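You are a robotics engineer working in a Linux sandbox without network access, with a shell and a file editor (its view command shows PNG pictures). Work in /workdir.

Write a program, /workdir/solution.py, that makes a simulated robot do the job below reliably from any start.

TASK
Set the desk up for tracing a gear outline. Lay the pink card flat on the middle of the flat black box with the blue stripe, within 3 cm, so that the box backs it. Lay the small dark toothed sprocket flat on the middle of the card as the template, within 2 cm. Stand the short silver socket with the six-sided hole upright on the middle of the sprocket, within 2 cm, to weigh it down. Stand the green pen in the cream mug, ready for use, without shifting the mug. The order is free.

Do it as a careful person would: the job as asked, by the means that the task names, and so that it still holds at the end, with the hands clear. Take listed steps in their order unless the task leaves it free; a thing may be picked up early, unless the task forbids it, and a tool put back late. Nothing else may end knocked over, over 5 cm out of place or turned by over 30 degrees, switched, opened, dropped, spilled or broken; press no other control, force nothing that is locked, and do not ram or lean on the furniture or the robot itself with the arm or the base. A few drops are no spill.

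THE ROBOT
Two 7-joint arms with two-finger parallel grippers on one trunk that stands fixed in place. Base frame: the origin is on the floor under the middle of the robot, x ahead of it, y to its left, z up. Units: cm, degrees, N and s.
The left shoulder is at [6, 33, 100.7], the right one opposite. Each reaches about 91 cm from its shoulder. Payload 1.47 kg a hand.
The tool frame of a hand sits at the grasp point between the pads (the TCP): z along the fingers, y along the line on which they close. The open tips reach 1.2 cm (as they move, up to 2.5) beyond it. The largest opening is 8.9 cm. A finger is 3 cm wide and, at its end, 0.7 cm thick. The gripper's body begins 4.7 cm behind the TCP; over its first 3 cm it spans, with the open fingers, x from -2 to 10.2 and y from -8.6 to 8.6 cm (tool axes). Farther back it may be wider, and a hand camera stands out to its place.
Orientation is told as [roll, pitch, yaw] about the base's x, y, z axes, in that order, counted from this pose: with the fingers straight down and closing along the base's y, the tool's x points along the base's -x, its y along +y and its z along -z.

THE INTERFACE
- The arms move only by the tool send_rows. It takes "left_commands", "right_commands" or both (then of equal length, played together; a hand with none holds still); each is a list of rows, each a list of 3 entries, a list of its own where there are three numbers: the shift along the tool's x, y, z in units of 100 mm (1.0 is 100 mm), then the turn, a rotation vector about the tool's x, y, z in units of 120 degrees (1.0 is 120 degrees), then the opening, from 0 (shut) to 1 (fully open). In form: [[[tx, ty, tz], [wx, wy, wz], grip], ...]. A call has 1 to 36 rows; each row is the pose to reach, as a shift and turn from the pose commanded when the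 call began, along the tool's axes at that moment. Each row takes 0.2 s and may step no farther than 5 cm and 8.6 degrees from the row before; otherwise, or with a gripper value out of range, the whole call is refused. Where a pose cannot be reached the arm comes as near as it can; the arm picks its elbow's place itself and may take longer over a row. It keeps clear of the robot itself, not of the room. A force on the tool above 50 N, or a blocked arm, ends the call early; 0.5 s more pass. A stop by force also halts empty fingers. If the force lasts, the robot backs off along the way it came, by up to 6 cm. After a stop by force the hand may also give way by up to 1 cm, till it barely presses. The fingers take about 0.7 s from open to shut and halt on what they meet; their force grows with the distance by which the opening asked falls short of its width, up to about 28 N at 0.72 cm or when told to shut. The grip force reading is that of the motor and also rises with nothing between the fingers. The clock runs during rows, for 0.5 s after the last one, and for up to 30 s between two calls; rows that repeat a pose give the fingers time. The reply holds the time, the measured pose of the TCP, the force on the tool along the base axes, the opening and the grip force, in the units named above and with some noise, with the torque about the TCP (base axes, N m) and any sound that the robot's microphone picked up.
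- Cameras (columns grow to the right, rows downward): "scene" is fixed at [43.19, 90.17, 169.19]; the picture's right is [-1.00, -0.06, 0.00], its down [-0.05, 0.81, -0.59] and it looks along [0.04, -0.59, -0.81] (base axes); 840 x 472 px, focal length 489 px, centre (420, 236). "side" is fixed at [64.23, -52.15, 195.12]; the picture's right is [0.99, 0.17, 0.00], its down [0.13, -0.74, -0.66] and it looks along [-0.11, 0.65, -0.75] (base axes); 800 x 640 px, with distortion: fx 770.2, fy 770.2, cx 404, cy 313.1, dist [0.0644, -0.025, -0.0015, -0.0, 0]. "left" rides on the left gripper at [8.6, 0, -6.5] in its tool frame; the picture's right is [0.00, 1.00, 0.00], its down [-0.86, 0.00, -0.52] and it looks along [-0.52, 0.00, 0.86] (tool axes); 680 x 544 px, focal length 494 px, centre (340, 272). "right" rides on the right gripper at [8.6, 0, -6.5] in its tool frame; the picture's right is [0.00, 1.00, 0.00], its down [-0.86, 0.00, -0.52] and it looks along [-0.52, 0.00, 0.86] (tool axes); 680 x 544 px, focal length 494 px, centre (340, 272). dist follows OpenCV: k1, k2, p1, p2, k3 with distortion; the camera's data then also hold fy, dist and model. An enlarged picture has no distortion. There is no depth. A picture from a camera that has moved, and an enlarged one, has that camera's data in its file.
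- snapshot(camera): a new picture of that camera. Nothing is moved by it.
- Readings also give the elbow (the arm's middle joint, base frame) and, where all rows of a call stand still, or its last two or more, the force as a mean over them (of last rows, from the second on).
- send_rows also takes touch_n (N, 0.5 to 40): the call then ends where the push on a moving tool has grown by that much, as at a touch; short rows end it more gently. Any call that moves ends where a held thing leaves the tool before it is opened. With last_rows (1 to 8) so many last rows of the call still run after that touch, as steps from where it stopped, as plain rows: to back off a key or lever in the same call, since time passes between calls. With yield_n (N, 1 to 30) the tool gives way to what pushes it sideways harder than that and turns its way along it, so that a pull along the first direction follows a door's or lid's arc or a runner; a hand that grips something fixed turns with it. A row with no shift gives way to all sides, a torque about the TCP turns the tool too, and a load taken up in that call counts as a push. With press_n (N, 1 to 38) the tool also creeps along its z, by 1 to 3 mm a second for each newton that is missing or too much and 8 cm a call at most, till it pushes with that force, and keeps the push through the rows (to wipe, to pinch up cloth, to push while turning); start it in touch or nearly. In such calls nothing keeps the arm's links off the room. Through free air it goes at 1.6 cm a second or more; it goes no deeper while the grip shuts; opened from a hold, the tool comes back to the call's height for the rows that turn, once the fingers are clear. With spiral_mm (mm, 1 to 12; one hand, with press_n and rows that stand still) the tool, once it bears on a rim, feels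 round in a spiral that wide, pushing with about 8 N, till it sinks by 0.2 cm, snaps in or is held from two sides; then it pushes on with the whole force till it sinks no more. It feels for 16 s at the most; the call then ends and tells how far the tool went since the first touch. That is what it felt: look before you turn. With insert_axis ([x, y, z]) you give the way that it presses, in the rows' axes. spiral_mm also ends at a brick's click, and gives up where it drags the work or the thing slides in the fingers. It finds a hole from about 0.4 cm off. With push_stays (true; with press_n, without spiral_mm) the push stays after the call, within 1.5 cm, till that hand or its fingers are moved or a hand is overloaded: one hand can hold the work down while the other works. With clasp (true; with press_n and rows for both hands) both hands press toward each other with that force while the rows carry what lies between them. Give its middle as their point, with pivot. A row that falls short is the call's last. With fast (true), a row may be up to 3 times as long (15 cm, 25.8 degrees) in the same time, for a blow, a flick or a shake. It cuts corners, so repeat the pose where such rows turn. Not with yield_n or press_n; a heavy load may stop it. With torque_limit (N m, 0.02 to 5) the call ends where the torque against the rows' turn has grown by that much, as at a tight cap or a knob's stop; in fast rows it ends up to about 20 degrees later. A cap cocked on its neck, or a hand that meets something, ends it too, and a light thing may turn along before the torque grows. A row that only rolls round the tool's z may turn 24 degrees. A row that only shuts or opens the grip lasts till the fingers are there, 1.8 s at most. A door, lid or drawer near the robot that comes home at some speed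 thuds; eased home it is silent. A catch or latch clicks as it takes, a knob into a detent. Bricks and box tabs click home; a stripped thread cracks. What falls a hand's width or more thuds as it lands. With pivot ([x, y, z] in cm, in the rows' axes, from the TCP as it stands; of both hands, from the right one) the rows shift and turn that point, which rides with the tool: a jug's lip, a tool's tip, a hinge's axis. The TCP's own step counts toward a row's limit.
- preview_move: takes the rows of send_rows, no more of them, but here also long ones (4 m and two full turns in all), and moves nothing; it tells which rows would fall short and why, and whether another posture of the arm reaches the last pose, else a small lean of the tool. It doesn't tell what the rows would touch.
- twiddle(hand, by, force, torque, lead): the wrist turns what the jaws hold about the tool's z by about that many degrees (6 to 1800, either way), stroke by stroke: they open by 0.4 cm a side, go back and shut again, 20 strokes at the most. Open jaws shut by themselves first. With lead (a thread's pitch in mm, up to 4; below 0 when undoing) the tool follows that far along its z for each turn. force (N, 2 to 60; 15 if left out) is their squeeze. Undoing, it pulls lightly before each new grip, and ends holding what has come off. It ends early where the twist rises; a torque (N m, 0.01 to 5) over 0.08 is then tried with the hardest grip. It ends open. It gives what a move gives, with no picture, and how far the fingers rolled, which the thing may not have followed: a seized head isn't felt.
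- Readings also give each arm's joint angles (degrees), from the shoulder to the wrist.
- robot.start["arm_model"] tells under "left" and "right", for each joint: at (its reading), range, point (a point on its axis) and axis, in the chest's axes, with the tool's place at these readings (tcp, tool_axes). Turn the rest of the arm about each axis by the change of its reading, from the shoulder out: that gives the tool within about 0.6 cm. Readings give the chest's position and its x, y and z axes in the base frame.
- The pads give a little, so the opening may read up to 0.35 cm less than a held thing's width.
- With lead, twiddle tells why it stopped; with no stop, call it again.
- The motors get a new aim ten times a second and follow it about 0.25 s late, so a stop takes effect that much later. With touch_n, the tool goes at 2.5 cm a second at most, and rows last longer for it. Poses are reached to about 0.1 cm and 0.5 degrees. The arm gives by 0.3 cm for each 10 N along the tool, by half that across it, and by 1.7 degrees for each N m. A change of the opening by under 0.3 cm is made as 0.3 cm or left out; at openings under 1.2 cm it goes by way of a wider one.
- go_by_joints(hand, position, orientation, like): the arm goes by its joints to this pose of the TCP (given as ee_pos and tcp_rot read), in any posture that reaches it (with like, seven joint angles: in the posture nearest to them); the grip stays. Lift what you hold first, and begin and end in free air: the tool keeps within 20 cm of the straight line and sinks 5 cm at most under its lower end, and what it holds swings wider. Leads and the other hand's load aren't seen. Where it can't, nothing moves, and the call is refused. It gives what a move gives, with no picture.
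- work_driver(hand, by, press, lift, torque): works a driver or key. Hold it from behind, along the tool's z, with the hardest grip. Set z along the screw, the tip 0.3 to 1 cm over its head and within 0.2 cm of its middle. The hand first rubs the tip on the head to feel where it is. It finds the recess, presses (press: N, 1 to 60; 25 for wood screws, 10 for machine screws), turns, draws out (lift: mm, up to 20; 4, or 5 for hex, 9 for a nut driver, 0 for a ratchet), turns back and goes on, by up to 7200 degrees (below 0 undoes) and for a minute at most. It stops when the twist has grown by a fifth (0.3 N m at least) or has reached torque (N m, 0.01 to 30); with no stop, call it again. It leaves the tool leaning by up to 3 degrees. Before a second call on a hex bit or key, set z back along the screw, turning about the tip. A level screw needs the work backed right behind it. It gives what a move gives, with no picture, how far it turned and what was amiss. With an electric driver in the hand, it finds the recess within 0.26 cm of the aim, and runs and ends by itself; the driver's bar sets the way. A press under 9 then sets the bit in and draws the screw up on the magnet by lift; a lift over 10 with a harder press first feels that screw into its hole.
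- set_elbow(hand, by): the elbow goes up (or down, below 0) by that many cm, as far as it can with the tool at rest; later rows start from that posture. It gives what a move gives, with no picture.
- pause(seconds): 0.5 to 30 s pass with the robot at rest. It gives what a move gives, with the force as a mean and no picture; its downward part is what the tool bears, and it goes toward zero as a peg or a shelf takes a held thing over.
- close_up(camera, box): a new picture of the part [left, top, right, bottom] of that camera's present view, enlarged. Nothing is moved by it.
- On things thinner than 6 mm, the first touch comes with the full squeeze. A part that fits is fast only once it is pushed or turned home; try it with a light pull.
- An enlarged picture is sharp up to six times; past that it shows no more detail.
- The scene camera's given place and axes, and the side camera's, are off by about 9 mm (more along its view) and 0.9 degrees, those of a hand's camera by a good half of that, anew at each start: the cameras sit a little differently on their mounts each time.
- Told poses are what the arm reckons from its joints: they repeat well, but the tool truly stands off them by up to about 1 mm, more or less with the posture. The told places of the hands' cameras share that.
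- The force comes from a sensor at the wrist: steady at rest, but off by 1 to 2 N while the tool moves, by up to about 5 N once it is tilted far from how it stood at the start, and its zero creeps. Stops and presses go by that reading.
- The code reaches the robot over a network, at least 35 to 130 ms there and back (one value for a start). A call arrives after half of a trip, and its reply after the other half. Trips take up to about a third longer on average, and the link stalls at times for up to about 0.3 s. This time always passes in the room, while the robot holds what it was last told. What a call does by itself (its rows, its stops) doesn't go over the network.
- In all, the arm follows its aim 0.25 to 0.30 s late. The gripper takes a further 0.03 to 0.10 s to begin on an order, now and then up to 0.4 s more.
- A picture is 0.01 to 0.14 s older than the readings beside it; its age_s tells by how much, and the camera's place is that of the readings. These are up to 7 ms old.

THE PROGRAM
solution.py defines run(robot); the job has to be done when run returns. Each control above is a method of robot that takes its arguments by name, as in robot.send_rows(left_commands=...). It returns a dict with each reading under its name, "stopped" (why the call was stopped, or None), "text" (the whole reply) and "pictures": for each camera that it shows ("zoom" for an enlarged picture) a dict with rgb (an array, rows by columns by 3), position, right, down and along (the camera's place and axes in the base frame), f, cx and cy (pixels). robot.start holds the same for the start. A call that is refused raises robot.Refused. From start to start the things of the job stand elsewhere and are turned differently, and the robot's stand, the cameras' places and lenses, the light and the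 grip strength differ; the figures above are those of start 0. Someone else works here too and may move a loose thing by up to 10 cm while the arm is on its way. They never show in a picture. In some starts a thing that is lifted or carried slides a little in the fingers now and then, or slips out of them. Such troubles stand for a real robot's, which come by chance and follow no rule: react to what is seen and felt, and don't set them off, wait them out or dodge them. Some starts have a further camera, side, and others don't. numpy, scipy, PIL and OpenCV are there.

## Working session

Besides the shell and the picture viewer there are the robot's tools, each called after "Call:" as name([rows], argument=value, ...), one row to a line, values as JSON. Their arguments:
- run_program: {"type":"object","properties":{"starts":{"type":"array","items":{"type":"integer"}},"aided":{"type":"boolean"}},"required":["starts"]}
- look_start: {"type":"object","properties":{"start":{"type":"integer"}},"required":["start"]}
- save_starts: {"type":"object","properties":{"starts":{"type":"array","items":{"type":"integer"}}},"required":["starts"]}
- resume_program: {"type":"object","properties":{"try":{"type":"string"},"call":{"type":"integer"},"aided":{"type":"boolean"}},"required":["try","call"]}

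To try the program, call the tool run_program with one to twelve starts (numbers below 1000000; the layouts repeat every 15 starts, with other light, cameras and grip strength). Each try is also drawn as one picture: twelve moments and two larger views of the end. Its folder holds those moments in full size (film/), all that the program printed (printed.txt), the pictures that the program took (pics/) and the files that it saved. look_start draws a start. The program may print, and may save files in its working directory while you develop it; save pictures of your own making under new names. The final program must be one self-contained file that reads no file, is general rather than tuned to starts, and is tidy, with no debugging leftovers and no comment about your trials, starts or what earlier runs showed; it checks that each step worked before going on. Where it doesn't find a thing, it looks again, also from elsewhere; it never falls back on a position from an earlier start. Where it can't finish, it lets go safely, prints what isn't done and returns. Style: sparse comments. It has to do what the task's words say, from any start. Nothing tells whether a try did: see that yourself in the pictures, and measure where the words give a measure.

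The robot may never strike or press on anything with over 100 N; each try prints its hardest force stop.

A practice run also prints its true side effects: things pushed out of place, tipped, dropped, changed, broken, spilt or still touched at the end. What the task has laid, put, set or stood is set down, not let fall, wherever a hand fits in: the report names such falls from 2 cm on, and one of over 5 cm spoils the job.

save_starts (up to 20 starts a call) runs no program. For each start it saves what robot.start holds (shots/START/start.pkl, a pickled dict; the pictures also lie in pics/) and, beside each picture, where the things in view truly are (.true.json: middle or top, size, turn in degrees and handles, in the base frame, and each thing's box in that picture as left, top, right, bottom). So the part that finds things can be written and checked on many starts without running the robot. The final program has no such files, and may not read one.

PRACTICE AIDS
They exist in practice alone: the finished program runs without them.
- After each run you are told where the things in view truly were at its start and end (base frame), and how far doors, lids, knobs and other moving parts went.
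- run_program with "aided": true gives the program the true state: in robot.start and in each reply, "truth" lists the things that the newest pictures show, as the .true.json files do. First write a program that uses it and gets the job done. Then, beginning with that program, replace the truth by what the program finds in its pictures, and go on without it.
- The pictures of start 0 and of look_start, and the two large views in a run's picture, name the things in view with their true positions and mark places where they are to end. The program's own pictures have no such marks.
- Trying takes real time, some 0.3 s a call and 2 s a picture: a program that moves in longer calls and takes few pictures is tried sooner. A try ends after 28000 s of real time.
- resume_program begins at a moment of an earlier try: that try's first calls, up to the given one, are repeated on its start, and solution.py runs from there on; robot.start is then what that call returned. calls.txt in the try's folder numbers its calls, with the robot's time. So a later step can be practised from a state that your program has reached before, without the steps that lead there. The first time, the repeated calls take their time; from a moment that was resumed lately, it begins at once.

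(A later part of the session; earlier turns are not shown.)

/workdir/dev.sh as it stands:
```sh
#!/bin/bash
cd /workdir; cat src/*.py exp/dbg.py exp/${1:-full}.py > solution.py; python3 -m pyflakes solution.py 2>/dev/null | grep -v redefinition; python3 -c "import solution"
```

Call:
run_program(starts=[246,261,276,291,240,242,244,245,247,249,252,254], aided=true)

```text
start 246: the program ran to its end; ended at 0 s after 0 calls; force stops 0; side effects: none; picture: runs/040_start246/film.png
truly, at the start (base frame, cm): index card middle [29.5, 8.1, 82.1], turned -86.0 degrees; drive belt box middle [64.0, 7.1, 84.0], turned -100.0 degrees; thirteen-tooth sprocket middle [44.4, -37.9, 82.3], turned -117.0 degrees; socket middle [64.6, 42.2, 83.8], turned 127.0 degrees; pen middle [45.1, 7.4, 82.5], turned 94.0 degrees; mug middle [51.8, 43.3, 86.7], turned -149.0 degrees
truly, at the end (base frame, cm): index card middle [29.5, 8.1, 82.1], turned -86.0 degrees; drive belt box middle [64.0, 7.1, 84.0], turned -100.0 degrees; thirteen-tooth sprocket middle [44.4, -37.9, 82.3], turned -117.0 degrees; socket middle [64.6, 42.2, 83.8], turned 127.0 degrees; pen middle [45.1, 7.4, 82.5], turned 94.0 degrees; mug middle [51.8, 43.3, 86.7], turned -149.0 degrees
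ENDED BY NameError("name '_full' is not defined")

start 261: the program ran to its end; ended at 0 s after 0 calls; force stops 0; side effects: none; picture: runs/040_start261/film.png
truly, at the start (base frame, cm): index card middle [29.5, 8.1, 82.1], turned -86.0 degrees; drive belt box middle [64.0, 7.1, 84.0], turned -100.0 degrees; thirteen-tooth sprocket middle [44.4, -37.9, 82.3], turned -117.0 degrees; socket middle [64.6, 42.2, 83.8], turned 127.0 degrees; pen middle [45.1, 7.4, 82.5], turned 94.0 degrees; mug middle [51.8, 43.3, 86.7], turned -149.0 degrees; key cabinet door middle [76.6, 24.9, 143.0], turned to 0.0 degrees (shut 0.0, open 105.0)
truly, at the end (base frame, cm): index card middle [29.5, 8.1, 82.1], turned -86.0 degrees; drive belt box middle [64.0, 7.1, 84.0], turned -100.0 degrees; thirteen-tooth sprocket middle [44.4, -37.9, 82.3], turned -117.0 degrees; socket middle [64.6, 42.2, 83.8], turned 127.0 degrees; pen middle [45.1, 7.4, 82.5], turned 94.0 degrees; mug middle [51.8, 43.3, 86.7], turned -149.0 degrees; key cabinet door middle [76.6, 24.9, 143.0], turned to 0.0 degrees (shut 0.0, open 105.0)
truly, parts that move: key cabinet door turns from 0 (shut) to 105 (open) degrees: 0 at the start, 0 to 0 on the way, 0 at the end
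ENDED BY NameError("name '_full' is not defined")

start 276: the program ran to its end; ended at 0 s after 0 calls; force stops 0; side effects: none; picture: runs/040_start276/film.png
truly, at the start (base frame, cm): index card middle [29.5, 8.1, 82.1], turned -86.0 degrees; drive belt box middle [64.0, 7.1, 84.0], turned -100.0 degrees; thirteen-tooth sprocket middle [44.4, -37.9, 82.3], turned -117.0 degrees; socket middle [64.6, 42.2, 83.8], turned 127.0 degrees; pen middle [45.1, 7.4, 82.5], turned 94.0 degrees; mug middle [51.8, 43.3, 86.7], turned -149.0 degrees
truly, at the end (base frame, cm): index card middle [29.5, 8.1, 82.1], turned -86.0 degrees; drive belt box middle [64.0, 7.1, 84.0], turned -100.0 degrees; thirteen-tooth sprocket middle [44.4, -37.9, 82.3], turned -117.0 degrees; socket middle [64.6, 42.2, 83.8], turned 127.0 degrees; pen middle [45.1, 7.4, 82.5], turned 94.0 degrees; mug middle [51.8, 43.3, 86.7], turned -149.0 degrees
ENDED BY NameError("name '_full' is not defined")

start 291: the program ran to its end; ended at 0 s after 0 calls; force stops 0; side effects: none; picture: runs/040_start291/film.png
truly, at the start (base frame, cm): index card middle [29.5, 8.1, 82.1], turned -86.0 degrees; drive belt box middle [64.0, 7.1, 84.0], turned -100.0 degrees; thirteen-tooth sprocket middle [44.4, -37.9, 82.3], turned -117.0 degrees; socket middle [64.6, 42.2, 83.8], turned 127.0 degrees; pen middle [45.1, 7.4, 82.5], turned 94.0 degrees; mug middle [51.8, 43.3, 86.7], turned -149.0 degrees
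truly, at the end (base frame, cm): index card middle [29.5, 8.1, 82.1], turned -86.0 degrees; drive belt box middle [64.0, 7.1, 84.0], turned -100.0 degrees; thirteen-tooth sprocket middle [44.4, -37.9, 82.3], turned -117.0 degrees; socket middle [64.6, 42.2, 83.8], turned 127.0 degrees; pen middle [45.1, 7.4, 82.5], turned 94.0 degrees; mug middle [51.8, 43.3, 86.7], turned -149.0 degrees
ENDED BY NameError("name '_full' is not defined")

start 240: the program ran to its end; ended at 234 s after 147 calls; force stops 0; side effects: none; picture: runs/040_start240/film.png
truly, at the start (base frame, cm): index card middle [44.9, 35.1, 82.1], turned -86.0 degrees; drive belt box middle [67.9, 38.4, 84.0], turned 1.0 degrees; thirteen-tooth sprocket middle [66.8, 3.9, 82.3], turned -155.0 degrees; socket middle [83.3, 29.1, 83.8], turned 174.0 degrees; pen middle [39.1, -1.5, 82.5], turned 55.0 degrees; mug middle [41.1, 62.9, 86.7], turned -86.0 degrees; ring binder middle [75.0, 60.0, 97.9], turned -90.0 degrees
truly, at the end (base frame, cm): index card middle [44.9, 35.1, 82.1], turned -86.0 degrees; drive belt box middle [67.9, 38.4, 84.0], turned 1.0 degrees; thirteen-tooth sprocket middle [66.8, 3.9, 82.3], turned -155.0 degrees; socket middle [66.9, 4.1, 84.4], turned -115.0 degrees; pen middle [39.1, -1.5, 82.5], turned 55.0 degrees; mug middle [41.1, 62.9, 86.7], turned -86.0 degrees
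truly, parts that move: key cabinet door turns from 0 (shut) to 105 (open) degrees: 0 at the start, 0 to 0 on the way, 0 at the end
tumbled 164
turns 3 0

start 242: the program ran to its end; ended at 266 s after 167 calls; force stops 0; side effects: none; picture: runs/040_start242/film.png
truly, at the start (base frame, cm): index card middle [38.1, 2.9, 82.1], turned -86.0 degrees; drive belt box middle [75.2, 1.4, 84.0], turned -17.0 degrees; thirteen-tooth sprocket middle [66.8, -22.9, 82.3], turned -48.0 degrees; socket middle [79.3, 31.7, 83.8], turned 18.0 degrees; pen middle [47.7, -0.2, 82.5], turned -81.0 degrees; mug middle [50.0, 28.5, 86.7], turned 58.0 degrees
truly, at the end (base frame, cm): index card middle [38.1, 2.9, 82.1], turned -86.0 degrees; drive belt box middle [75.2, 1.4, 84.0], turned -17.0 degrees; thirteen-tooth sprocket middle [66.8, -22.9, 82.3], turned -48.0 degrees; socket middle [66.8, -22.9, 84.4], turned -92.0 degrees; pen middle [47.7, -0.2, 82.5], turned -81.0 degrees; mug middle [50.0, 28.5, 86.7], turned 58.0 degrees
truly, parts that move: radio volume knob turns from 0 (shut) to 270 (open) degrees: 0 at the start, 0 to 0 on the way, 0 at the end; key cabinet door turns from 0 (shut) to 105 (open) degrees: 0 at the start, 0 to 0 on the way, 0 at the end; radio tuning knob turns from 0 (shut) to 270 (open) degrees: 0 at the start, 0 to 0 on the way, 0 at the end
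Setback: the socket is no longer where it was
tumbled 180
turns 3 0

start 244: the program ran to its end; ended at 178 s after 105 calls; force stops 0; side effects: none; picture: runs/040_start244/film.png
truly, at the start (base frame, cm): index card middle [66.4, 37.5, 82.1], turned -86.0 degrees; drive belt box middle [62.9, -7.9, 84.0], turned -159.0 degrees; thirteen-tooth sprocket middle [41.9, -15.8, 82.3], turned -56.0 degrees; socket middle [66.7, 23.3, 83.8], turned 70.0 degrees; pen middle [43.1, 9.7, 82.5], turned 52.0 degrees; mug middle [36.7, 42.4, 86.7], turned -134.0 degrees
truly, at the end (base frame, cm): index card middle [66.4, 37.5, 82.1], turned -86.0 degrees; drive belt box middle [62.9, -7.9, 84.0], turned -159.0 degrees; thirteen-tooth sprocket middle [41.9, -15.8, 82.3], turned -56.0 degrees; socket middle [41.8, -16.0, 84.4], turned 105.0 degrees; pen middle [43.1, 9.7, 82.5], turned 52.0 degrees; mug middle [36.7, 42.4, 86.7], turned -134.0 degrees
truly, parts that move: radio volume knob turns from 0 (shut) to 270 (open) degrees: 0 at the start, 0 to 0 on the way, 0 at the end; radio tuning knob turns from 0 (shut) to 270 (open) degrees: 0 at the start, 0 to 0 on the way, 0 at the end; key cabinet door turns from 0 (shut) to 105 (open) degrees: 0 at the start, 0 to 0 on the way, 0 at the end
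tumbled 90
Setback: the socket has turned
turns 3 0

start 245: the program ran to its end; ended at 216 s after 145 calls; force stops 0; side effects: none; picture: runs/040_start245/film.png
truly, at the start (base frame, cm): index card middle [55.2, 21.5, 82.1], turned -86.0 degrees; drive belt box middle [49.6, 4.4, 84.0], turned 83.0 degrees; thirteen-tooth sprocket middle [47.8, -34.0, 82.3], turned 86.0 degrees; socket middle [57.4, 33.4, 83.8], turned 121.0 degrees; pen middle [46.9, -13.1, 82.5], turned -132.0 degrees; mug middle [54.9, 45.9, 86.7], turned 167.0 degrees
truly, at the end (base frame, cm): index card middle [55.2, 21.5, 82.1], turned -86.0 degrees; drive belt box middle [49.6, 4.4, 84.0], turned 83.0 degrees; thirteen-tooth sprocket middle [47.8, -34.0, 82.3], turned 86.0 degrees; socket middle [48.0, -34.3, 84.4], turned 167.0 degrees; pen middle [46.9, -13.1, 82.5], turned -132.0 degrees; mug middle [54.9, 45.9, 86.7], turned 167.0 degrees
truly, parts that move: key cabinet door turns from 0 (shut) to 105 (open) degrees: 0 at the start, 0 to 0 on the way, 0 at the end; radio volume knob turns from 0 (shut) to 270 (open) degrees: 0 at the start, 0 to 0 on the way, 0 at the end; radio tuning knob turns from 0 (shut) to 270 (open) degrees: 0 at the start, 0 to 0 on the way, 0 at the end
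Setback: the socket is no longer where it was
Setback: the socket has turned
Setback: the socket has turned
Setback: the socket has turned
tumbled 90
Setback: the socket has turned
turns 3 0

start 247: the program ran to its end; ended at 185 s after 113 calls; force stops 0; side effects: none; picture: runs/040_start247/film.png
truly, at the start (base frame, cm): index card middle [47.6, -12.8, 82.1], turned -86.0 degrees; drive belt box middle [70.1, -9.6, 84.0], turned -114.0 degrees; thirteen-tooth sprocket middle [45.4, -36.0, 82.3], turned 95.0 degrees; socket middle [58.6, 7.4, 83.8], turned -112.0 degrees; pen middle [56.4, -33.5, 82.5], turned 92.0 degrees; mug middle [44.4, 33.2, 86.7], turned -35.0 degrees
truly, at the end (base frame, cm): index card middle [47.6, -12.8, 82.1], turned -86.0 degrees; drive belt box middle [70.1, -9.6, 84.0], turned -114.0 degrees; thirteen-tooth sprocket middle [45.4, -36.0, 82.3], turned 95.0 degrees; socket middle [45.4, -35.8, 84.4], turned 56.0 degrees; pen middle [56.4, -33.5, 82.5], turned 92.0 degrees; mug middle [44.4, 33.2, 86.7], turned -35.0 degrees
truly, parts that move: key cabinet door turns from 0 (shut) to 105 (open) degrees: 0 at the start, 0 to 0 on the way, 0 at the end; radio volume knob turns from 0 (shut) to 270 (open) degrees: 0 at the start, 0 to 0 on the way, 0 at the end; radio tuning knob turns from 0 (shut) to 270 (open) degrees: 0 at the start, 0 to 0 on the way, 0 at the end
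tumbled 90
Setback: the socket has turned
turns 3 0

start 249: the program ran to its end; ended at 300 s after 137 calls; force stops 0; side effects: none; picture: runs/040_start249/film.png
truly, at the start (base frame, cm): index card middle [33.9, 32.2, 82.1], turned -86.0 degrees; drive belt box middle [69.1, 2.2, 84.0], turned 60.0 degrees; thirteen-tooth sprocket middle [82.6, -18.5, 82.3], turned -48.0 degrees; socket middle [76.2, 36.3, 83.8], turned -26.0 degrees; pen middle [42.6, -3.4, 82.5], turned 50.0 degrees; mug middle [59.2, 33.1, 86.7], turned -97.0 degrees; ring binder middle [70.0, 55.0, 97.9], turned -90.0 degrees
truly, at the end (base frame, cm): index card middle [33.9, 32.2, 82.1], turned -86.0 degrees; drive belt box middle [69.1, 2.2, 84.0], turned 60.0 degrees; thirteen-tooth sprocket middle [82.6, -18.5, 82.3], turned -48.0 degrees; socket middle [82.5, -18.5, 84.4], turned -118.0 degrees; pen middle [42.6, -3.4, 82.5], turned 50.0 degrees; mug middle [59.2, 33.1, 86.7], turned -97.0 degrees
truly, parts that move: key cabinet door turns from 0 (shut) to 105 (open) degrees: 0 at the start, 0 to 0 on the way, 0 at the end; radio volume knob turns from 0 (shut) to 270 (open) degrees: 0 at the start, 0 to 0 on the way, 0 at the end; radio tuning knob turns from 0 (shut) to 270 (open) degrees: 0 at the start, 0 to 0 on the way, 0 at the end
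tumbled 0
Setback: the socket slipped
Setback: the socket slipped
turns 4 0

start 252: the program ran to its end; ended at 250 s after 155 calls; force stops 0; side effects: none; picture: runs/040_start252/film.png
truly, at the start (base frame, cm): index card middle [45.6, 23.9, 82.1], turned -86.0 degrees; drive belt box middle [71.9, 5.1, 84.0], turned -84.0 degrees; thirteen-tooth sprocket middle [65.9, -31.7, 82.3], turned 133.0 degrees; socket middle [57.0, 22.8, 83.8], turned -86.0 degrees; pen middle [34.4, 8.8, 82.5], turned -96.0 degrees; mug middle [38.0, 49.6, 86.7], turned 95.0 degrees
truly, at the end (base frame, cm): index card middle [45.6, 23.9, 82.1], turned -86.0 degrees; drive belt box middle [71.9, 5.1, 84.0], turned -84.0 degrees; thirteen-tooth sprocket middle [65.9, -31.7, 82.3], turned 133.0 degrees; socket middle [65.9, -31.8, 84.4], turned 29.0 degrees; pen middle [34.4, 8.8, 82.5], turned -96.0 degrees; mug middle [38.0, 49.6, 86.7], turned 95.0 degrees
truly, parts that move: key cabinet door turns from 0 (shut) to 105 (open) degrees: 0 at the start, 0 to 0 on the way, 0 at the end; radio volume knob turns from 0 (shut) to 270 (open) degrees: 0 at the start, 0 to 0 on the way, 0 at the end; radio tuning knob turns from 0 (shut) to 270 (open) degrees: 0 at the start, 0 to 0 on the way, 0 at the end
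tumbled 164
turns 3 0

start 254: the program ran to its end; ended at 251 s after 148 calls; force stops 0; side effects: none; picture: runs/040_start254/film.png
truly, at the start (base frame, cm): index card middle [28.5, 7.0, 82.1], turned -86.0 degrees; drive belt box middle [71.9, -2.3, 84.0], turned 175.0 degrees; thirteen-tooth sprocket middle [39.3, -37.5, 82.3], turned 140.0 degrees; socket middle [48.0, 16.4, 83.8], turned -149.0 degrees; pen middle [50.5, -6.3, 82.5], turned -122.0 degrees; mug middle [42.4, 28.8, 86.7], turned 72.0 degrees
truly, at the end (base frame, cm): index card middle [28.5, 7.0, 82.1], turned -86.0 degrees; drive belt box middle [71.9, -2.3, 84.0], turned 175.0 degrees; thirteen-tooth sprocket middle [39.3, -37.5, 82.3], turned 140.0 degrees; socket middle [39.3, -37.2, 84.4], turned -171.0 degrees; pen middle [50.5, -6.3, 82.5], turned -122.0 degrees; mug middle [42.4, 28.8, 86.7], turned 72.0 degrees
truly, parts that move: key cabinet door turns from 0 (shut) to 105 (open) degrees: 0 at the start, 0 to 0 on the way, 0 at the end; radio volume knob turns from 0 (shut) to 270 (open) degrees: 0 at the start, 0 to 0 on the way, 0 at the end; radio tuning knob turns from 0 (shut) to 270 (open) degrees: 0 at the start, 0 to 0 on the way, 0 at the end
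tumbled 164
turns 3 0
```

```bash
cd /workdir && cat exp/full.py; ./dev.sh; grep -h "<< glide" runs/040_*/log.txt | cut -d' ' -f4 | sort | uniq -c
```

```text
run=guarded(run)
     19 False
     30 True
```

Call:
run_program(starts=[246,261,276,291,301,303,304,307,309,310,313,314], aided=true)

```text
start 246: the program ran to its end; ended at 372 s after 231 calls; force stops 0; side effects: none; picture: runs/041_start246/film.png
truly, at the start (base frame, cm): index card middle [29.5, 8.1, 82.1], turned -86.0 degrees; drive belt box middle [64.0, 7.1, 84.0], turned -100.0 degrees; thirteen-tooth sprocket middle [44.4, -37.9, 82.3], turned -117.0 degrees; socket middle [64.6, 42.2, 83.8], turned 127.0 degrees; pen middle [45.1, 7.4, 82.5], turned 94.0 degrees; mug middle [51.8, 43.3, 86.7], turned -149.0 degrees
truly, at the end (base frame, cm): index card middle [63.9, 6.4, 86.1], turned -11.0 degrees; drive belt box middle [64.0, 7.1, 84.0], turned -100.0 degrees; thirteen-tooth sprocket middle [63.4, 5.8, 86.5], turned -46.0 degrees; socket middle [63.6, 6.0, 88.6], turned 71.0 degrees; pen middle [52.5, 46.4, 89.4], turned -71.0 degrees; mug middle [51.8, 43.3, 86.7], turned -149.0 degrees
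truly, parts that move: radio volume knob turns from 0 (shut) to 270 (open) degrees: 0 at the start, 0 to 0 on the way, 0 at the end; key cabinet door turns from 0 (shut) to 105 (open) degrees: 0 at the start, 0 to 0 on the way, 0 at the end; desk chest top drawer slides from 0 (shut) to 416 (open) mm: 0 at the start, 0 to 0 on the way, 0 at the end; desk chest second drawer slides from 0 (shut) to 416 (open) mm: 0 at the start, 0 to 0 on the way, 0 at the end; gasket chest top drawer slides from 0 (shut) to 384 (open) mm: 0 at the start, 0 to 0 on the way, 0 at the end; gasket chest second drawer slides from 0 (shut) to 384 (open) mm: 0 at the start, 0 to 0 on the way, 0 at the end; gasket chest third drawer slides from 0 (shut) to 384 (open) mm: 0 at the start, 0 to 0 on the way, 0 at the end
The desk is set up.

start 261: the program ran to its end; ended at 353 s after 215 calls; force stops 0; side effects: none; picture: runs/041_start261/film.png
truly, at the start (base frame, cm): index card middle [29.5, 8.1, 82.1], turned -86.0 degrees; drive belt box middle [64.0, 7.1, 84.0], turned -100.0 degrees; thirteen-tooth sprocket middle [44.4, -37.9, 82.3], turned -117.0 degrees; socket middle [64.6, 42.2, 83.8], turned 127.0 degrees; pen middle [45.1, 7.4, 82.5], turned 94.0 degrees; mug middle [51.8, 43.3, 86.7], turned -149.0 degrees; key cabinet door middle [76.6, 24.9, 143.0], turned to 0.0 degrees (shut 0.0, open 105.0)
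truly, at the end (base frame, cm): index card middle [63.9, 6.6, 86.1], turned -12.0 degrees; drive belt box middle [64.0, 7.1, 84.0], turned -100.0 degrees; thirteen-tooth sprocket middle [63.5, 6.0, 86.5], turned -48.0 degrees; socket middle [63.4, 6.2, 88.6], turned 71.0 degrees; pen middle [53.5, 46.5, 89.5], turned -100.0 degrees; mug middle [51.8, 43.3, 86.7], turned -149.0 degrees
truly, parts that move: key cabinet door turns from 0 (shut) to 105 (open) degrees: 0 at the start, 0 to 0 on the way, 0 at the end; radio volume knob turns from 0 (shut) to 270 (open) degrees: 0 at the start, 0 to 0 on the way, 0 at the end; heater thermostat turns from 0 (shut) to 120 (open) degrees: 0 at the start, 0 to 0 on the way, 0 at the end; heater fan turns from 0 (shut) to 360 (open) degrees: 0 at the start, 0 to 0 on the way, 0 at the end; desk chest top drawer slides from 0 (shut) to 416 (open) mm: 0 at the start, 0 to 0 on the way, 0 at the end; desk chest second drawer slides from 0 (shut) to 416 (open) mm: 0 at the start, 0 to 0 on the way, 0 at the end; radio tuning knob turns from 0 (shut) to 270 (open) degrees: 0 at the start, 0 to 0 on the way, 0 at the end; gasket chest top drawer slides from 0 (shut) to 384 (open) mm: 0 at the start, 0 to 0 on the way, 0 at the end
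Setback: the pen is no longer where it was
The desk is set up.

start 276: the program ran to its end; ended at 359 s after 218 calls; force stops 0; side effects: none; picture: runs/041_start276/film.png
truly, at the start (base frame, cm): index card middle [29.5, 8.1, 82.1], turned -86.0 degrees; drive belt box middle [64.0, 7.1, 84.0], turned -100.0 degrees; thirteen-tooth sprocket middle [44.4, -37.9, 82.3], turned -117.0 degrees; socket middle [64.6, 42.2, 83.8], turned 127.0 degrees; pen middle [45.1, 7.4, 82.5], turned 94.0 degrees; mug middle [51.8, 43.3, 86.7], turned -149.0 degrees
truly, at the end (base frame, cm): index card middle [64.5, 6.9, 86.1], turned -11.0 degrees; drive belt box middle [64.0, 7.1, 84.0], turned -100.0 degrees; thirteen-tooth sprocket middle [64.3, 6.5, 86.5], turned -47.0 degrees; socket middle [64.4, 6.5, 88.6], turned 64.0 degrees; pen middle [53.8, 46.1, 89.3], turned -102.0 degrees; mug middle [51.8, 43.3, 86.7], turned -149.0 degrees
truly, parts that move: radio volume knob turns from 0 (shut) to 270 (open) degrees: 0 at the start, 0 to 0 on the way, 0 at the end; radio tuning knob turns from 0 (shut) to 270 (open) degrees: 0 at the start, 0 to 0 on the way, 0 at the end; key cabinet door turns from 0 (shut) to 105 (open) degrees: 0 at the start, 0 to 0 on the way, 0 at the end; heater thermostat turns from 0 (shut) to 120 (open) degrees: 0 at the start, 0 to 0 on the way, 0 at the end
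Setback: the pen is no longer where it was
The desk is set up.

start 291: the program ran to its end; ended at 357 s after 219 calls; force stops 0; side effects: none; picture: runs/041_start291/film.png
truly, at the start (base frame, cm): index card middle [29.5, 8.1, 82.1], turned -86.0 degrees; drive belt box middle [64.0, 7.1, 84.0], turned -100.0 degrees; thirteen-tooth sprocket middle [44.4, -37.9, 82.3], turned -117.0 degrees; socket middle [64.6, 42.2, 83.8], turned 127.0 degrees; pen middle [45.1, 7.4, 82.5], turned 94.0 degrees; mug middle [51.8, 43.3, 86.7], turned -149.0 degrees
truly, at the end (base frame, cm): index card middle [64.5, 6.4, 86.1], turned -14.0 degrees; drive belt box middle [64.0, 7.1, 84.0], turned -100.0 degrees; thirteen-tooth sprocket middle [64.4, 6.1, 86.5], turned -47.0 degrees; socket middle [64.6, 6.3, 88.6], turned 71.0 degrees; pen middle [52.5, 46.3, 89.4], turned -69.0 degrees; mug middle [51.8, 43.3, 86.7], turned -149.0 degrees
truly, parts that move: radio volume knob turns from 0 (shut) to 270 (open) degrees: 0 at the start, 0 to 0 on the way, 0 at the end; radio tuning knob turns from 0 (shut) to 270 (open) degrees: 0 at the start, 0 to 0 on the way, 0 at the end; key cabinet door turns from 0 (shut) to 105 (open) degrees: 0 at the start, 0 to 0 on the way, 0 at the end
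The desk is set up.

start 301: the program ran to its end; ended at 349 s after 195 calls; force stops 0; side effects: none; picture: runs/041_start301/film.png
truly, at the start (base frame, cm): index card middle [30.6, 0.2, 82.1], turned -86.0 degrees; drive belt box middle [56.3, -16.7, 84.0], turned -176.0 degrees; thirteen-tooth sprocket middle [36.9, -27.3, 82.3], turned 124.0 degrees; socket middle [77.8, 3.6, 83.8], turned 89.0 degrees; pen middle [33.2, -17.1, 82.5], turned 26.0 degrees; mug middle [34.6, 32.6, 86.7], turned -152.0 degrees
truly, at the end (base frame, cm): index card middle [56.4, -17.5, 86.1], turned -95.0 degrees; drive belt box middle [56.3, -16.7, 84.0], turned -176.0 degrees; thirteen-tooth sprocket middle [56.4, -18.1, 86.5], turned 161.0 degrees; socket middle [56.7, -18.2, 88.6], turned 69.0 degrees; pen middle [35.4, 35.5, 89.4], turned -73.0 degrees; mug middle [34.6, 32.6, 86.7], turned -152.0 degrees
truly, parts that move: key cabinet door turns from 0 (shut) to 105 (open) degrees: 0 at the start, 0 to 0 on the way, 0 at the end; radio volume knob turns from 0 (shut) to 270 (open) degrees: 0 at the start, 0 to 0 on the way, 0 at the end; radio tuning knob turns from 0 (shut) to 270 (open) degrees: 0 at the start, 0 to 0 on the way, 0 at the end
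The desk is set up.

start 303: the program ran to its end; ended at 364 s after 206 calls; force stops 0; side effects: none; picture: runs/041_start303/film.png
truly, at the start (base frame, cm): index card middle [39.5, -17.6, 82.1], turned -86.0 degrees; drive belt box middle [60.7, -3.9, 84.0], turned -17.0 degrees; thirteen-tooth sprocket middle [61.6, -28.9, 82.3], turned 37.0 degrees; socket middle [80.4, 4.6, 83.8], turned -49.0 degrees; pen middle [33.9, -2.1, 82.5], turned -125.0 degrees; mug middle [57.9, 35.6, 86.7], turned -173.0 degrees
truly, at the end (base frame, cm): index card middle [60.6, -3.6, 86.1], turned -110.0 degrees; drive belt box middle [60.7, -3.9, 84.0], turned -17.0 degrees; thirteen-tooth sprocket middle [60.2, -3.7, 86.5], turned 23.0 degrees; socket middle [60.4, -3.6, 88.6], turned -110.0 degrees; pen middle [60.9, 37.8, 89.4], turned -121.0 degrees; mug middle [57.9, 35.6, 86.7], turned -173.0 degrees
truly, parts that move: key cabinet door turns from 0 (shut) to 105 (open) degrees: 0 at the start, 0 to 0 on the way, 0 at the end; radio volume knob turns from 0 (shut) to 270 (open) degrees: 0 at the start, 0 to 0 on the way, 0 at the end; radio tuning knob turns from 0 (shut) to 270 (open) degrees: 0 at the start, 0 to 0 on the way, 0 at the end
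The desk is set up.

start 304: the program ran to its end; ended at 348 s after 203 calls; force stops 0; side effects: none; picture: runs/041_start304/film.png
truly, at the start (base frame, cm): index card middle [66.4, 37.5, 82.1], turned -86.0 degrees; drive belt box middle [62.9, -7.9, 84.0], turned -159.0 degrees; thirteen-tooth sprocket middle [41.9, -15.8, 82.3], turned -56.0 degrees; socket middle [66.7, 23.3, 83.8], turned 70.0 degrees; pen middle [43.1, 9.7, 82.5], turned 52.0 degrees; mug middle [36.7, 42.4, 86.7], turned -134.0 degrees
truly, at the end (base frame, cm): index card middle [62.4, -8.2, 86.1], turned -67.0 degrees; drive belt box middle [62.9, -7.9, 84.0], turned -159.0 degrees; thirteen-tooth sprocket middle [62.4, -7.8, 86.5], turned -142.0 degrees; socket middle [62.6, -7.8, 88.6], turned 76.0 degrees; pen middle [38.4, 41.5, 89.5], turned 104.0 degrees; mug middle [36.7, 42.4, 86.7], turned -134.0 degrees
truly, parts that move: radio volume knob turns from 0 (shut) to 270 (open) degrees: 0 at the start, 0 to 0 on the way, 0 at the end; radio tuning knob turns from 0 (shut) to 270 (open) degrees: 0 at the start, 0 to 0 on the way, 0 at the end; key cabinet door turns from 0 (shut) to 105 (open) degrees: 0 at the start, 0 to 0 on the way, 0 at the end
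The desk is set up.

start 307: the program ran to its end; ended at 310 s after 187 calls; force stops 0; side effects: none; picture: runs/041_start307/film.png
truly, at the start (base frame, cm): index card middle [47.6, -12.8, 82.1], turned -86.0 degrees; drive belt box middle [70.1, -9.6, 84.0], turned -114.0 degrees; thirteen-tooth sprocket middle [45.4, -36.0, 82.3], turned 95.0 degrees; socket middle [58.6, 7.4, 83.8], turned -112.0 degrees; pen middle [56.4, -33.5, 82.5], turned 92.0 degrees; mug middle [44.4, 33.2, 86.7], turned -35.0 degrees
truly, at the end (base frame, cm): index card middle [69.9, -10.3, 86.1], turned -25.0 degrees; drive belt box middle [70.1, -9.6, 84.0], turned -114.0 degrees; thirteen-tooth sprocket middle [69.7, -10.6, 86.5], turned 160.0 degrees; socket middle [69.7, -10.7, 88.6], turned -140.0 degrees; pen middle [42.3, 36.3, 89.4], turned -79.0 degrees; mug middle [44.4, 33.2, 86.7], turned -35.0 degrees
truly, parts that move: key cabinet door turns from 0 (shut) to 105 (open) degrees: 0 at the start, 0 to 0 on the way, 0 at the end; heater fan turns from 0 (shut) to 360 (open) degrees: 0 at the start, 0 to 0 on the way, 0 at the end; radio volume knob turns from 0 (shut) to 270 (open) degrees: 0 at the start, 0 to 0 on the way, 0 at the end; radio tuning knob turns from 0 (shut) to 270 (open) degrees: 0 at the start, 0 to 0 on the way, 0 at the end
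The desk is set up.

start 309: the program ran to its end; ended at 460 s after 265 calls; force stops 0; side effects: none; picture: runs/041_start309/film.png
truly, at the start (base frame, cm): index card middle [33.9, 32.2, 82.1], turned -86.0 degrees; drive belt box middle [69.1, 2.2, 84.0], turned 60.0 degrees; thirteen-tooth sprocket middle [82.6, -18.5, 82.3], turned -48.0 degrees; socket middle [76.2, 36.3, 83.8], turned -26.0 degrees; pen middle [42.6, -3.4, 82.5], turned 50.0 degrees; mug middle [59.2, 33.1, 86.7], turned -97.0 degrees; ring binder middle [70.0, 55.0, 97.9], turned -90.0 degrees
truly, at the end (base frame, cm): index card middle [69.3, 1.8, 86.1], turned -33.0 degrees; drive belt box middle [69.1, 2.2, 84.0], turned 60.0 degrees; thirteen-tooth sprocket middle [68.6, 1.3, 86.5], turned -12.0 degrees; socket middle [68.6, 1.4, 88.6], turned -55.0 degrees; pen middle [60.6, 36.8, 89.5], turned -119.0 degrees; mug middle [59.2, 33.1, 86.7], turned -97.0 degrees
truly, parts that move: key cabinet door turns from 0 (shut) to 105 (open) degrees: 0 at the start, 0 to 0 on the way, 0 at the end; heater fan turns from 0 (shut) to 360 (open) degrees: 0 at the start, 0 to 0 on the way, 0 at the end; desk chest top drawer slides from 0 (shut) to 416 (open) mm: 0 at the start, 0 to 0 on the way, 0 at the end; desk chest second drawer slides from 0 (shut) to 416 (open) mm: 0 at the start, 0 to 0 on the way, 0 at the end; radio volume knob turns from 0 (shut) to 270 (open) degrees: 0 at the start, 0 to 0 on the way, 0 at the end; radio tuning knob turns from 0 (shut) to 270 (open) degrees: 0 at the start, 0 to 0 on the way, 0 at the end
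Setback: the pen slipped
Setback: the fingers did not close on the card
The desk is set up.

start 310: the program ran to its end; ended at 354 s after 209 calls; force stops 0; side effects: none; picture: runs/041_start310/film.png
truly, at the start (base frame, cm): index card middle [33.8, 27.7, 82.1], turned -86.0 degrees; drive belt box middle [71.1, 14.9, 84.0], turned -132.0 degrees; thirteen-tooth sprocket middle [80.0, -14.9, 82.3], turned -32.0 degrees; socket middle [73.0, 46.1, 83.8], turned 112.0 degrees; pen middle [43.5, 15.8, 82.5], turned -113.0 degrees; mug middle [37.6, 47.5, 86.7], turned -4.0 degrees
truly, at the end (base frame, cm): index card middle [70.8, 14.4, 86.1], turned -39.0 degrees; drive belt box middle [71.1, 14.9, 84.0], turned -132.0 degrees; thirteen-tooth sprocket middle [70.5, 13.8, 86.5], turned 24.0 degrees; socket middle [70.9, 13.7, 88.6], turned 82.0 degrees; pen middle [34.4, 49.4, 89.4], turned -59.0 degrees; mug middle [37.6, 47.5, 86.7], turned -4.0 degrees
truly, parts that move: radio volume knob turns from 0 (shut) to 270 (open) degrees: 0 at the start, 0 to 0 on the way, 0 at the end; radio tuning knob turns from 0 (shut) to 270 (open) degrees: 0 at the start, 0 to 0 on the way, 0 at the end; key cabinet door turns from 0 (shut) to 105 (open) degrees: 0 at the start, 0 to 0 on the way, 0 at the end; desk chest top drawer slides from 0 (shut) to 416 (open) mm: 0 at the start, 0 to 0 on the way, 0 at the end; desk chest second drawer slides from 0 (shut) to 416 (open) mm: 0 at the start, 0 to 0 on the way, 0 at the end
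Setback: the fingers did not close on the pen
The desk is set up.

start 313: the program ran to its end; ended at 424 s after 252 calls; force stops 0; side effects: none; picture: runs/041_start313/film.png
truly, at the start (base frame, cm): index card middle [61.0, 23.1, 82.1], turned -86.0 degrees; drive belt box middle [77.7, 8.4, 84.0], turned -166.0 degrees; thirteen-tooth sprocket middle [79.6, -14.4, 82.3], turned 40.0 degrees; socket middle [63.8, 45.2, 83.8], turned -166.0 degrees; pen middle [40.3, 2.4, 82.5], turned 174.0 degrees; mug middle [44.6, 49.0, 86.7], turned 90.0 degrees
truly, at the end (base frame, cm): index card middle [77.9, 8.5, 86.1], turned -73.0 degrees; drive belt box middle [77.7, 8.4, 84.0], turned -166.0 degrees; thirteen-tooth sprocket middle [77.7, 8.4, 86.5], turned 84.0 degrees; socket middle [77.7, 8.4, 88.6], turned 142.0 degrees; pen middle [43.6, 49.1, 89.4], turned -67.0 degrees; mug middle [44.6, 49.0, 86.7], turned 90.0 degrees
truly, parts that move: key cabinet door turns from 0 (shut) to 105 (open) degrees: 0 at the start, 0 to 0 on the way, 0 at the end; desk chest top drawer slides from 0 (shut) to 416 (open) mm: 0 at the start, 0 to 0 on the way, 0 at the end; desk chest second drawer slides from 0 (shut) to 416 (open) mm: 0 at the start, 0 to 0 on the way, 0 at the end; radio tuning knob turns from 0 (shut) to 270 (open) degrees: 0 at the start, 0 to 0 on the way, 0 at the end
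Setback: the pen slipped
Setback: the socket slipped
The desk is set up.

start 314: the program ran to its end; ended at 361 s after 235 calls; force stops 0; side effects: none; picture: runs/041_start314/film.png
truly, at the start (base frame, cm): index card middle [28.5, 7.0, 82.1], turned -86.0 degrees; drive belt box middle [71.9, -2.3, 84.0], turned 175.0 degrees; thirteen-tooth sprocket middle [39.3, -37.5, 82.3], turned 140.0 degrees; socket middle [48.0, 16.4, 83.8], turned -149.0 degrees; pen middle [50.5, -6.3, 82.5], turned -122.0 degrees; mug middle [42.4, 28.8, 86.7], turned 72.0 degrees
truly, at the end (base frame, cm): index card middle [71.4, -2.4, 86.1], turned -94.0 degrees; drive belt box middle [71.9, -2.3, 84.0], turned 175.0 degrees; thirteen-tooth sprocket middle [71.2, -1.9, 86.5], turned -163.0 degrees; socket middle [71.5, -1.8, 88.6], turned 120.0 degrees; pen middle [42.4, 29.3, 89.4], turned -112.0 degrees; mug middle [42.4, 28.8, 86.7], turned 72.0 degrees
truly, parts that move: radio volume knob turns from 0 (shut) to 270 (open) degrees: 0 at the start, 0 to 0 on the way, 0 at the end; radio tuning knob turns from 0 (shut) to 270 (open) degrees: 0 at the start, 0 to 0 on the way, 0 at the end; key cabinet door turns from 0 (shut) to 105 (open) degrees: 0 at the start, 0 to 0 on the way, 0 at the end
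Setback: the pen is no longer where it was
The desk is set up.
```

```bash
cd /workdir; rm -rf src_bak9; cp -r src src_bak9; show(){ f=runs/041_start$1/log.txt; n=$(grep -n "!! advance $2" $f | head -1 | cut -d: -f1); echo "== $1 $2"; sed -n "$((n-$3)),+$(($3+$4))p" $f | grep -v "plan_grasp\|>> sight\|plan_pinch" | sed -E "s/($5) \[[^|]*\|?//g; s/ q \[.*\]  ?//" | cut -c1-190; }; show 309 "the fingers did not close on the card" 45 25 "box|pen|mug|sprocket|socket|torch|radio|stamp"; show 313 "the socket slipped" 8 18 "box|pen|mug|card|torch|radio|stamp";  show 310 "the fingers did not close on the pen" 10 14 "box|socket|sprocket|mug|card|torch|radio|stamp"
```

```text
== 309 the fingers did not close on the card
>> lay card box
>> slide Thing(kind='card', foot=array([33.6 , 21.24, 81.96]), yaw=93.5, score=0.9973859786987305, in_view=1.0)
90 t169.2 go_by left 0 {} [35.21, 21.27, 94.7] [0.2, 0.0, -176.6] F [-0.2, 0.2, -0.1] op 3.58 0.0
91 preview ok
92 snapshot left card [33.6, 21.2, 82.1] y-87.0 t0 |     
<< sight 0.1s Thing(kind='card', foot=array([33.65, 21.29, 81.96]), yaw=93.0, score=0.970369279384613, in_view=1.0)
93 t171.0 send_ left 4 {} [35.25, 21.35, 85.44] [0.1, -0.1, -176.5] F [-0.4, 0.3, 0.1] op 3.58 0.0
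94 t172.8 send_ left 7 {'touch_n': 2.5} [35.29, 21.34, 84.69] [0.1, 0.0, -176.6] F [-0.2, 0.1, 0.5] op 3.58 0.0STOP stopped in row 6 (left hand): the force on the tool changed by as much as 
95 snapshot left card [33.6, 21.2, 82.1] y-87.0 t0 |     
96 t175.8 send_ left 10 {'press_n': 7.0, 'touch_n': 25.0} [32.86, 21.15, 84.65] [0.2, 0.3, -176.6] F [2.3, 0.3, 7.1] op 3.65 0.8
97 t176.8 send_ left 2 {} [32.55, 21.23, 85.2] [0.1, 0.0, -176.6] F [-0.4, 0.0, -0.1] op 3.58 0.0
98 t178.2 send_ left 4 {} [32.84, 21.17, 94.7] [0.2, 0.1, -176.6] F [-0.4, 0.0, -0.1] op 3.58 0.1
99 snapshot left card [31.1, 21.1, 82.1] y-87.0 t0 |     
<< sight 0.1s Thing(kind='card', foot=array([31.2 , 21.06, 81.96]), yaw=93.0, score=0.9822304844856262, in_view=1.0)
<< slide 0.3s 
<< lay 11.4s 
<< advance 11.4s 
>> advance card
>> lay card box
>> carry_over Thing(kind='card', foot=array([31.2 , 21.06, 81.96]), yaw=93.0, score=0.9822304844856262, in_view=1.0)
100 t182.1 send_ right 1 {} [27.4, -45.31, 128.48] [0.0, 15.0, 149.9] F [0.0, 0.1, -0.4] op 3.58 0.0
101 t183.7 go_by left 0 {} [36.81, 36.63, 112.62] [2.4, 7.1, -160.9] F [-0.6, 0.4, -0.5] op 3.58 0.1
102 t185.2 go_by left 0 {} [27.42, 45.36, 128.51] [0.1, 15.1, -150.1] F [-0.8, 0.6, -0.9] op 3.58 0.0
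103 t188.2 go_by right 0 {} [47.15, -33.94, 113.47] [12.9, -57.4, -97.9] F [-0.3, -0.5, -0.2] op 3.58 0.1
104 t189.7 go_by right 0 {} [50.09, -11.08, 106.74] [-78.0, -53.4, 36.6] F [0.2, -0.7, 0.1] op 3.58 0.1
105 t191.3 go_by right 0 {} [33.72, 14.4, 95.36] [-94.3, -4.6, 97.6] F [0.6, -0.7, 0.3] op 3.58 0.1
106 t193.2 go_by right 0 {} [21.71, 18.25, 85.51] [-90.1, 0.1, 109.8] F [0.9, -0.5, 0.4] op 3.58 0.1
107 t194.2 go_by right 0 {} [21.27, 18.09, 82.19] [-90.0, 0.1, 109.8] F [0.8, -0.3, 0.5] op 3.58 0.1
108 preview ok
109 t198.8 send_ right 16 {'touch_n': 3.0} [26.87, 20.21, 82.1] [-90.1, 0.1, 109.8] F [0.7, -0.3, 0.3] op 3.58 0.1
110 t199.9 send_ right 1 {} [26.87, 20.21, 82.1] [-90.1, 0.1, 109.8] F [0.8, -0.5, 0.4] op 0.0 22.8
111 t200.9 send_ right 2 {} [26.87, 20.21, 82.1] [-90.1, 0.1, 109.8] F [0.7, -0.4, 0.4] op 0.0 22.6
112 t202.1 send_ right 1 {} [26.87, 20.21, 82.1] [-90.1, 0.1, 109.8] F [0.8, -0.4, 0.3] op 3.58 0.0
!! carry_over the fingers did not close on the card
!! lay the fingers did not close on the card
!! advance the fingers did not close on the card
>> recover
113 preview ok
114 t203.8 send_ right 5 {} [20.23, 17.78, 82.09] [-90.1, 0.1, 109.8] F [1.0, -0.2, 0.3] op 3.58 0.0
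<< recover 0.0s 
>> advance card
>> search card
115 t205.6 go_by right 0 {} [28.22, 17.77, 91.46] [-88.5, -2.3, 106.5] F [0.8, -0.4, 0.2] op 3.58 0.0
116 t206.9 go_by right 0 {} [36.79, 8.74, 92.74] [-70.9, -17.7, 73.0] F [0.2, -0.2, 0.3] op 3.58 0.1
117 t208.3 go_by right 0 {} [36.21, 4.36, 91.16] [-45.7, -24.7, 34.2] F [-0.1, 0.0, -0.1] op 3.58 0.0
118 t209.9 go_by right 0 {} [33.37, 5.56, 91.9] [-20.0, -16.8, -4.8] F [0.2, -0.7, -0.2] op 3.58 0.0
119 t211.8 go_by right 0 {} [33.19, 17.61, 108.0] [0.2, 31.0, -59.8] F [0.6, 0.0, 0.0] op 3.58 0.0[ 33.2  17.6 108. ]
120 t213.4 send_ right 1 {} [33.18, 17.61, 107.99] [0.2, 31.0, -59.8] F [0.7, -0.1, 0.0] op 8.9 0.0
121 snapshot right card [37.4, 18.3, 82.1] y-85.0 t0 |     
<< sight 0.1s Thing(kind='card', foot=array([37.42, 18.34, 81.96]), yaw=95.5, score=0.9898791313171387, in_view=1.0)
<< search 0.7s Thing(kind='card', foot=array([37.42, 18.34, 81.96]), yaw=95.5, score=0.9898791313171387, in_view=1.0)
<< advance 0.7s 
>> advance card
>> lay card box
>> slide Thing(kind='card', foot=array([37.42, 18.34, 81.96]), yaw=95.5, score=0.9898791313171387, in_view=1.0)
122 t219.6 go_by right 0 {} [39.06, 18.29, 94.67] [0.0, 0.0, 5.5] F [0.4, -0.1, -0.3] op 8.9 0.0
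123 preview ok
124 t220.9 send_ right 1 {} [39.01, 18.36, 94.65] [0.0, -0.1, 5.4] F [0.3, 0.1, -0.4] op 3.55 0.1
== 313 the socket slipped
211 t366.8 send_ left 2 {} [63.99, 45.28, 86.58] [-0.2, 20.0, -135.0] F [-0.2, 0.2, -0.4] op 4.16 0.5
212 t368.2 send_ left 3 {} [62.44, 43.74, 92.13] [-0.2, 20.0, -135.1] F [0.4, -0.4, -2.3] op 4.16 27.6
<< grasp 0.3s 
>> glide
213 preview ok
214 t369.6 send_ left 30 {} [63.71, 39.74, 92.34] [-0.2, 20.1, -142.2] F [0.4, -0.3, -0.1] op 0.99 3.2STOP stopped in row 4 (left hand): the held thing left the tool; the commanded pose is n
!! glide the socket slipped
!! stand_socket the socket slipped
!! advance the socket slipped
>> recover
>> note_slip
215 t370.5 send_ left 1 {} [63.71, 39.73, 92.35] [-0.2, 20.1, -142.0] F [0.0, -0.3, -0.3] op 0.0 22.1
216 t371.5 send_ left 2 {} [63.71, 39.74, 92.34] [-0.2, 20.1, -142.0] F [0.1, -0.5, -0.4] op 0.0 21.6
217 t373.0 send_ left 2 {} [63.71, 39.74, 92.34] [-0.2, 20.1, -142.0] F [0.1, -0.4, -0.2] op 1.47 0.0
<< note_slip 0.0s 
<< recover 0.0s 
>> advance socket
>> search socket
218 t374.5 go_by left 0 {} [60.11, 37.65, 107.97] [0.1, 31.1, -149.9] F [-0.3, -0.4, 0.0] op 1.47 0.0
219 t375.9 send_ left 1 {} [60.12, 37.63, 107.96] [0.1, 31.1, -149.9] F [-0.1, -0.5, -0.5] op 8.89 0.0
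220 snapshot left   sprocket [77.7, 8.4, 86.5] y84.0 t0 | socket [63.5, 42.6, 83.8] y-174.0 t0 |  
<< sight 0.5s Thing(kind='socket', foot=array([63.56, 42.6 , 81.98]), yaw=0.0, score=1.0, in_view=1.0)
<< search 0.6s Thing(kind='socket', foot=array([63.56, 42.6 , 81.98]), yaw=0.0, score=1.0, in_view=1.0)
<< advance 0.6s 
>> advance socket
>> stand_socket
== 310 the fingers did not close on the pen
<< sight 0.2s Thing(kind='pen', foot=array([43.28, 15.37, 81.98]), yaw=246.5, score=0.9375, in_view=1.0)
33 t62.1 send_ left 2 {} [45.16, 19.59, 85.89] [0.0, 0.3, -113.7] F [0.3, 0.1, -0.3] op 3.6 0.0
34 t64.5 send_ left 10 {'touch_n': 2.5} [45.13, 19.58, 84.47] [0.0, 0.2, -113.6] F [0.2, -0.2, 0.3] op 3.6 0.0STOP stopped in row 9 (left hand): the force on the tool changed by as much as w
35 t65.3 send_ left 1 {} [45.14, 19.6, 84.58] [0.3, -0.2, -113.6] F [0.2, -0.1, -0.1] op 3.6 0.1
36 t66.5 send_ left 1 {} [45.14, 19.6, 84.58] [0.3, -0.2, -113.6] F [0.2, -0.1, 0.0] op 0.0 22.9
37 t67.5 send_ left 2 {} [45.14, 19.6, 84.58] [0.3, -0.2, -113.6] F [0.2, 0.0, -0.2] op 0.0 22.0
38 t68.5 send_ left 1 {} [45.14, 19.6, 84.58] [0.3, -0.2, -113.6] F [0.2, -0.2, -0.1] op 3.6 0.0
!! grasp the fingers did not close on the pen
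!! stand_pen the fingers did not close on the pen
!! advance the fingers did not close on the pen
>> recover
39 preview ok
40 t70.2 send_ left 5 {} [45.12, 19.61, 91.6] [0.3, -0.2, -113.6] F [0.3, 0.1, -0.6] op 3.6 0.0
<< recover 0.0s 
>> advance pen
41 t72.3 go_by left 0 {} [37.84, 44.0, 111.5] [0.1, 30.9, -60.1] F [0.3, 0.2, 0.0] op 3.6 0.0
42 t73.7 send_ left 1 {} [37.86, 44.0, 111.5] [0.0, 31.0, -60.2] F [0.6, 0.0, -0.2] op 8.88 0.0
43 snapshot left     pen [37.8, 8.6, 82.5] y-113.0 t0 | 
<< sight 0.1s Thing(kind='mug', foot=array([35.74, 47.22, 81.98]), yaw=0.0, score=0.9280096888542175, in_view=1.0)
green 0.0
>> stand_pen
>> search pen
44 t76.3 go_by left 0 {} [41.29, 11.92, 108.03] [-0.2, 31.1, -120.2] F [0.5, 0.3, 0.0] op 8.88 0.0
```

```bash
cd /workdir && cat src/*.py > solution.py && awk 'length>120' src/*.py | head; python3 unused.py; python3 -c "import solution; print('ok')"; wc -l solution.py; grep -n "#" solution.py | head -80; grep -n "truth\|open(\|pickle\|imwrite\|Spy" solution.py
```

```text
undefined set()
ok
1959 solution.py
22:# Length (along the thing's yaw), width and height. The yaw points at the pen's tip and a lying socket's mouth.
42:# ---------------------------------------------------------------- geometry
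159:# ---------------------------------------------------------------- the robot's shape and kinematics
214:        # Neither stretched straight nor folded on itself.
218:        # The robot holds the other arm further off than the column's shape requires.
296:        # Cupboards and shelves hang on the wall above the desk.
323:# ---------------------------------------------------------------- moving
671:# ---------------------------------------------------------------- cameras
847:# ---------------------------------------------------------------- finding things
917:    # The socket mirrors the room where it faces up, and the desk elsewhere.
941:# Key colour, its distance from the middle at most, grid, yaw period, yaw step, least score.
1042:        # Teeth that reach over the card's edge hardly show against the box.
1046:        # Seen in part, the box looks alike end for end.
1154:# ---------------------------------------------------------------- looking
1156:# For the left hand, mirrored for the right: the camera's place, the heading and the slant of its view.
1310:# ---------------------------------------------------------------- sliding
1414:# ---------------------------------------------------------------- picking and placing
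1416:# Width between the pads, opening on the way in, and height of the fingertips above the thing's foot.
1445:        # The socket is heavy and can roll, so it is not swung about if that can be helped.
1465:            # Only when it is held near its end does it reach the mug's floor.
1468:            # Only with the camera on the mouth's side can it be stood up at once.
1472:            # Two teeth face each other squarely when a tooth or a notch points along the heading.
1486:        # From this far aside the camera sees the place past the load.
1511:            # Pitched down on the way, so that the fingers do not hide the mug.
1552:            # The fingertips advance as they shut: feel the surface, then rise by that much.
1653:# ---------------------------------------------------------------- flat things
1655:# How far inside the desk's edge a flat thing's middle stays while the rest overhangs.
1657:# How far beyond its middle it is pressed, so that the fingers stay over the desk.
1659:# A long move ends that far short; a short slide does the rest.
1715:            # The far edge creeps on a little as the thing is let down.
1813:# ---------------------------------------------------------------- the job
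1815:# How far each middle may lie from the one below it.
1837:        # What already carries something is disturbed only if it has to be.
```

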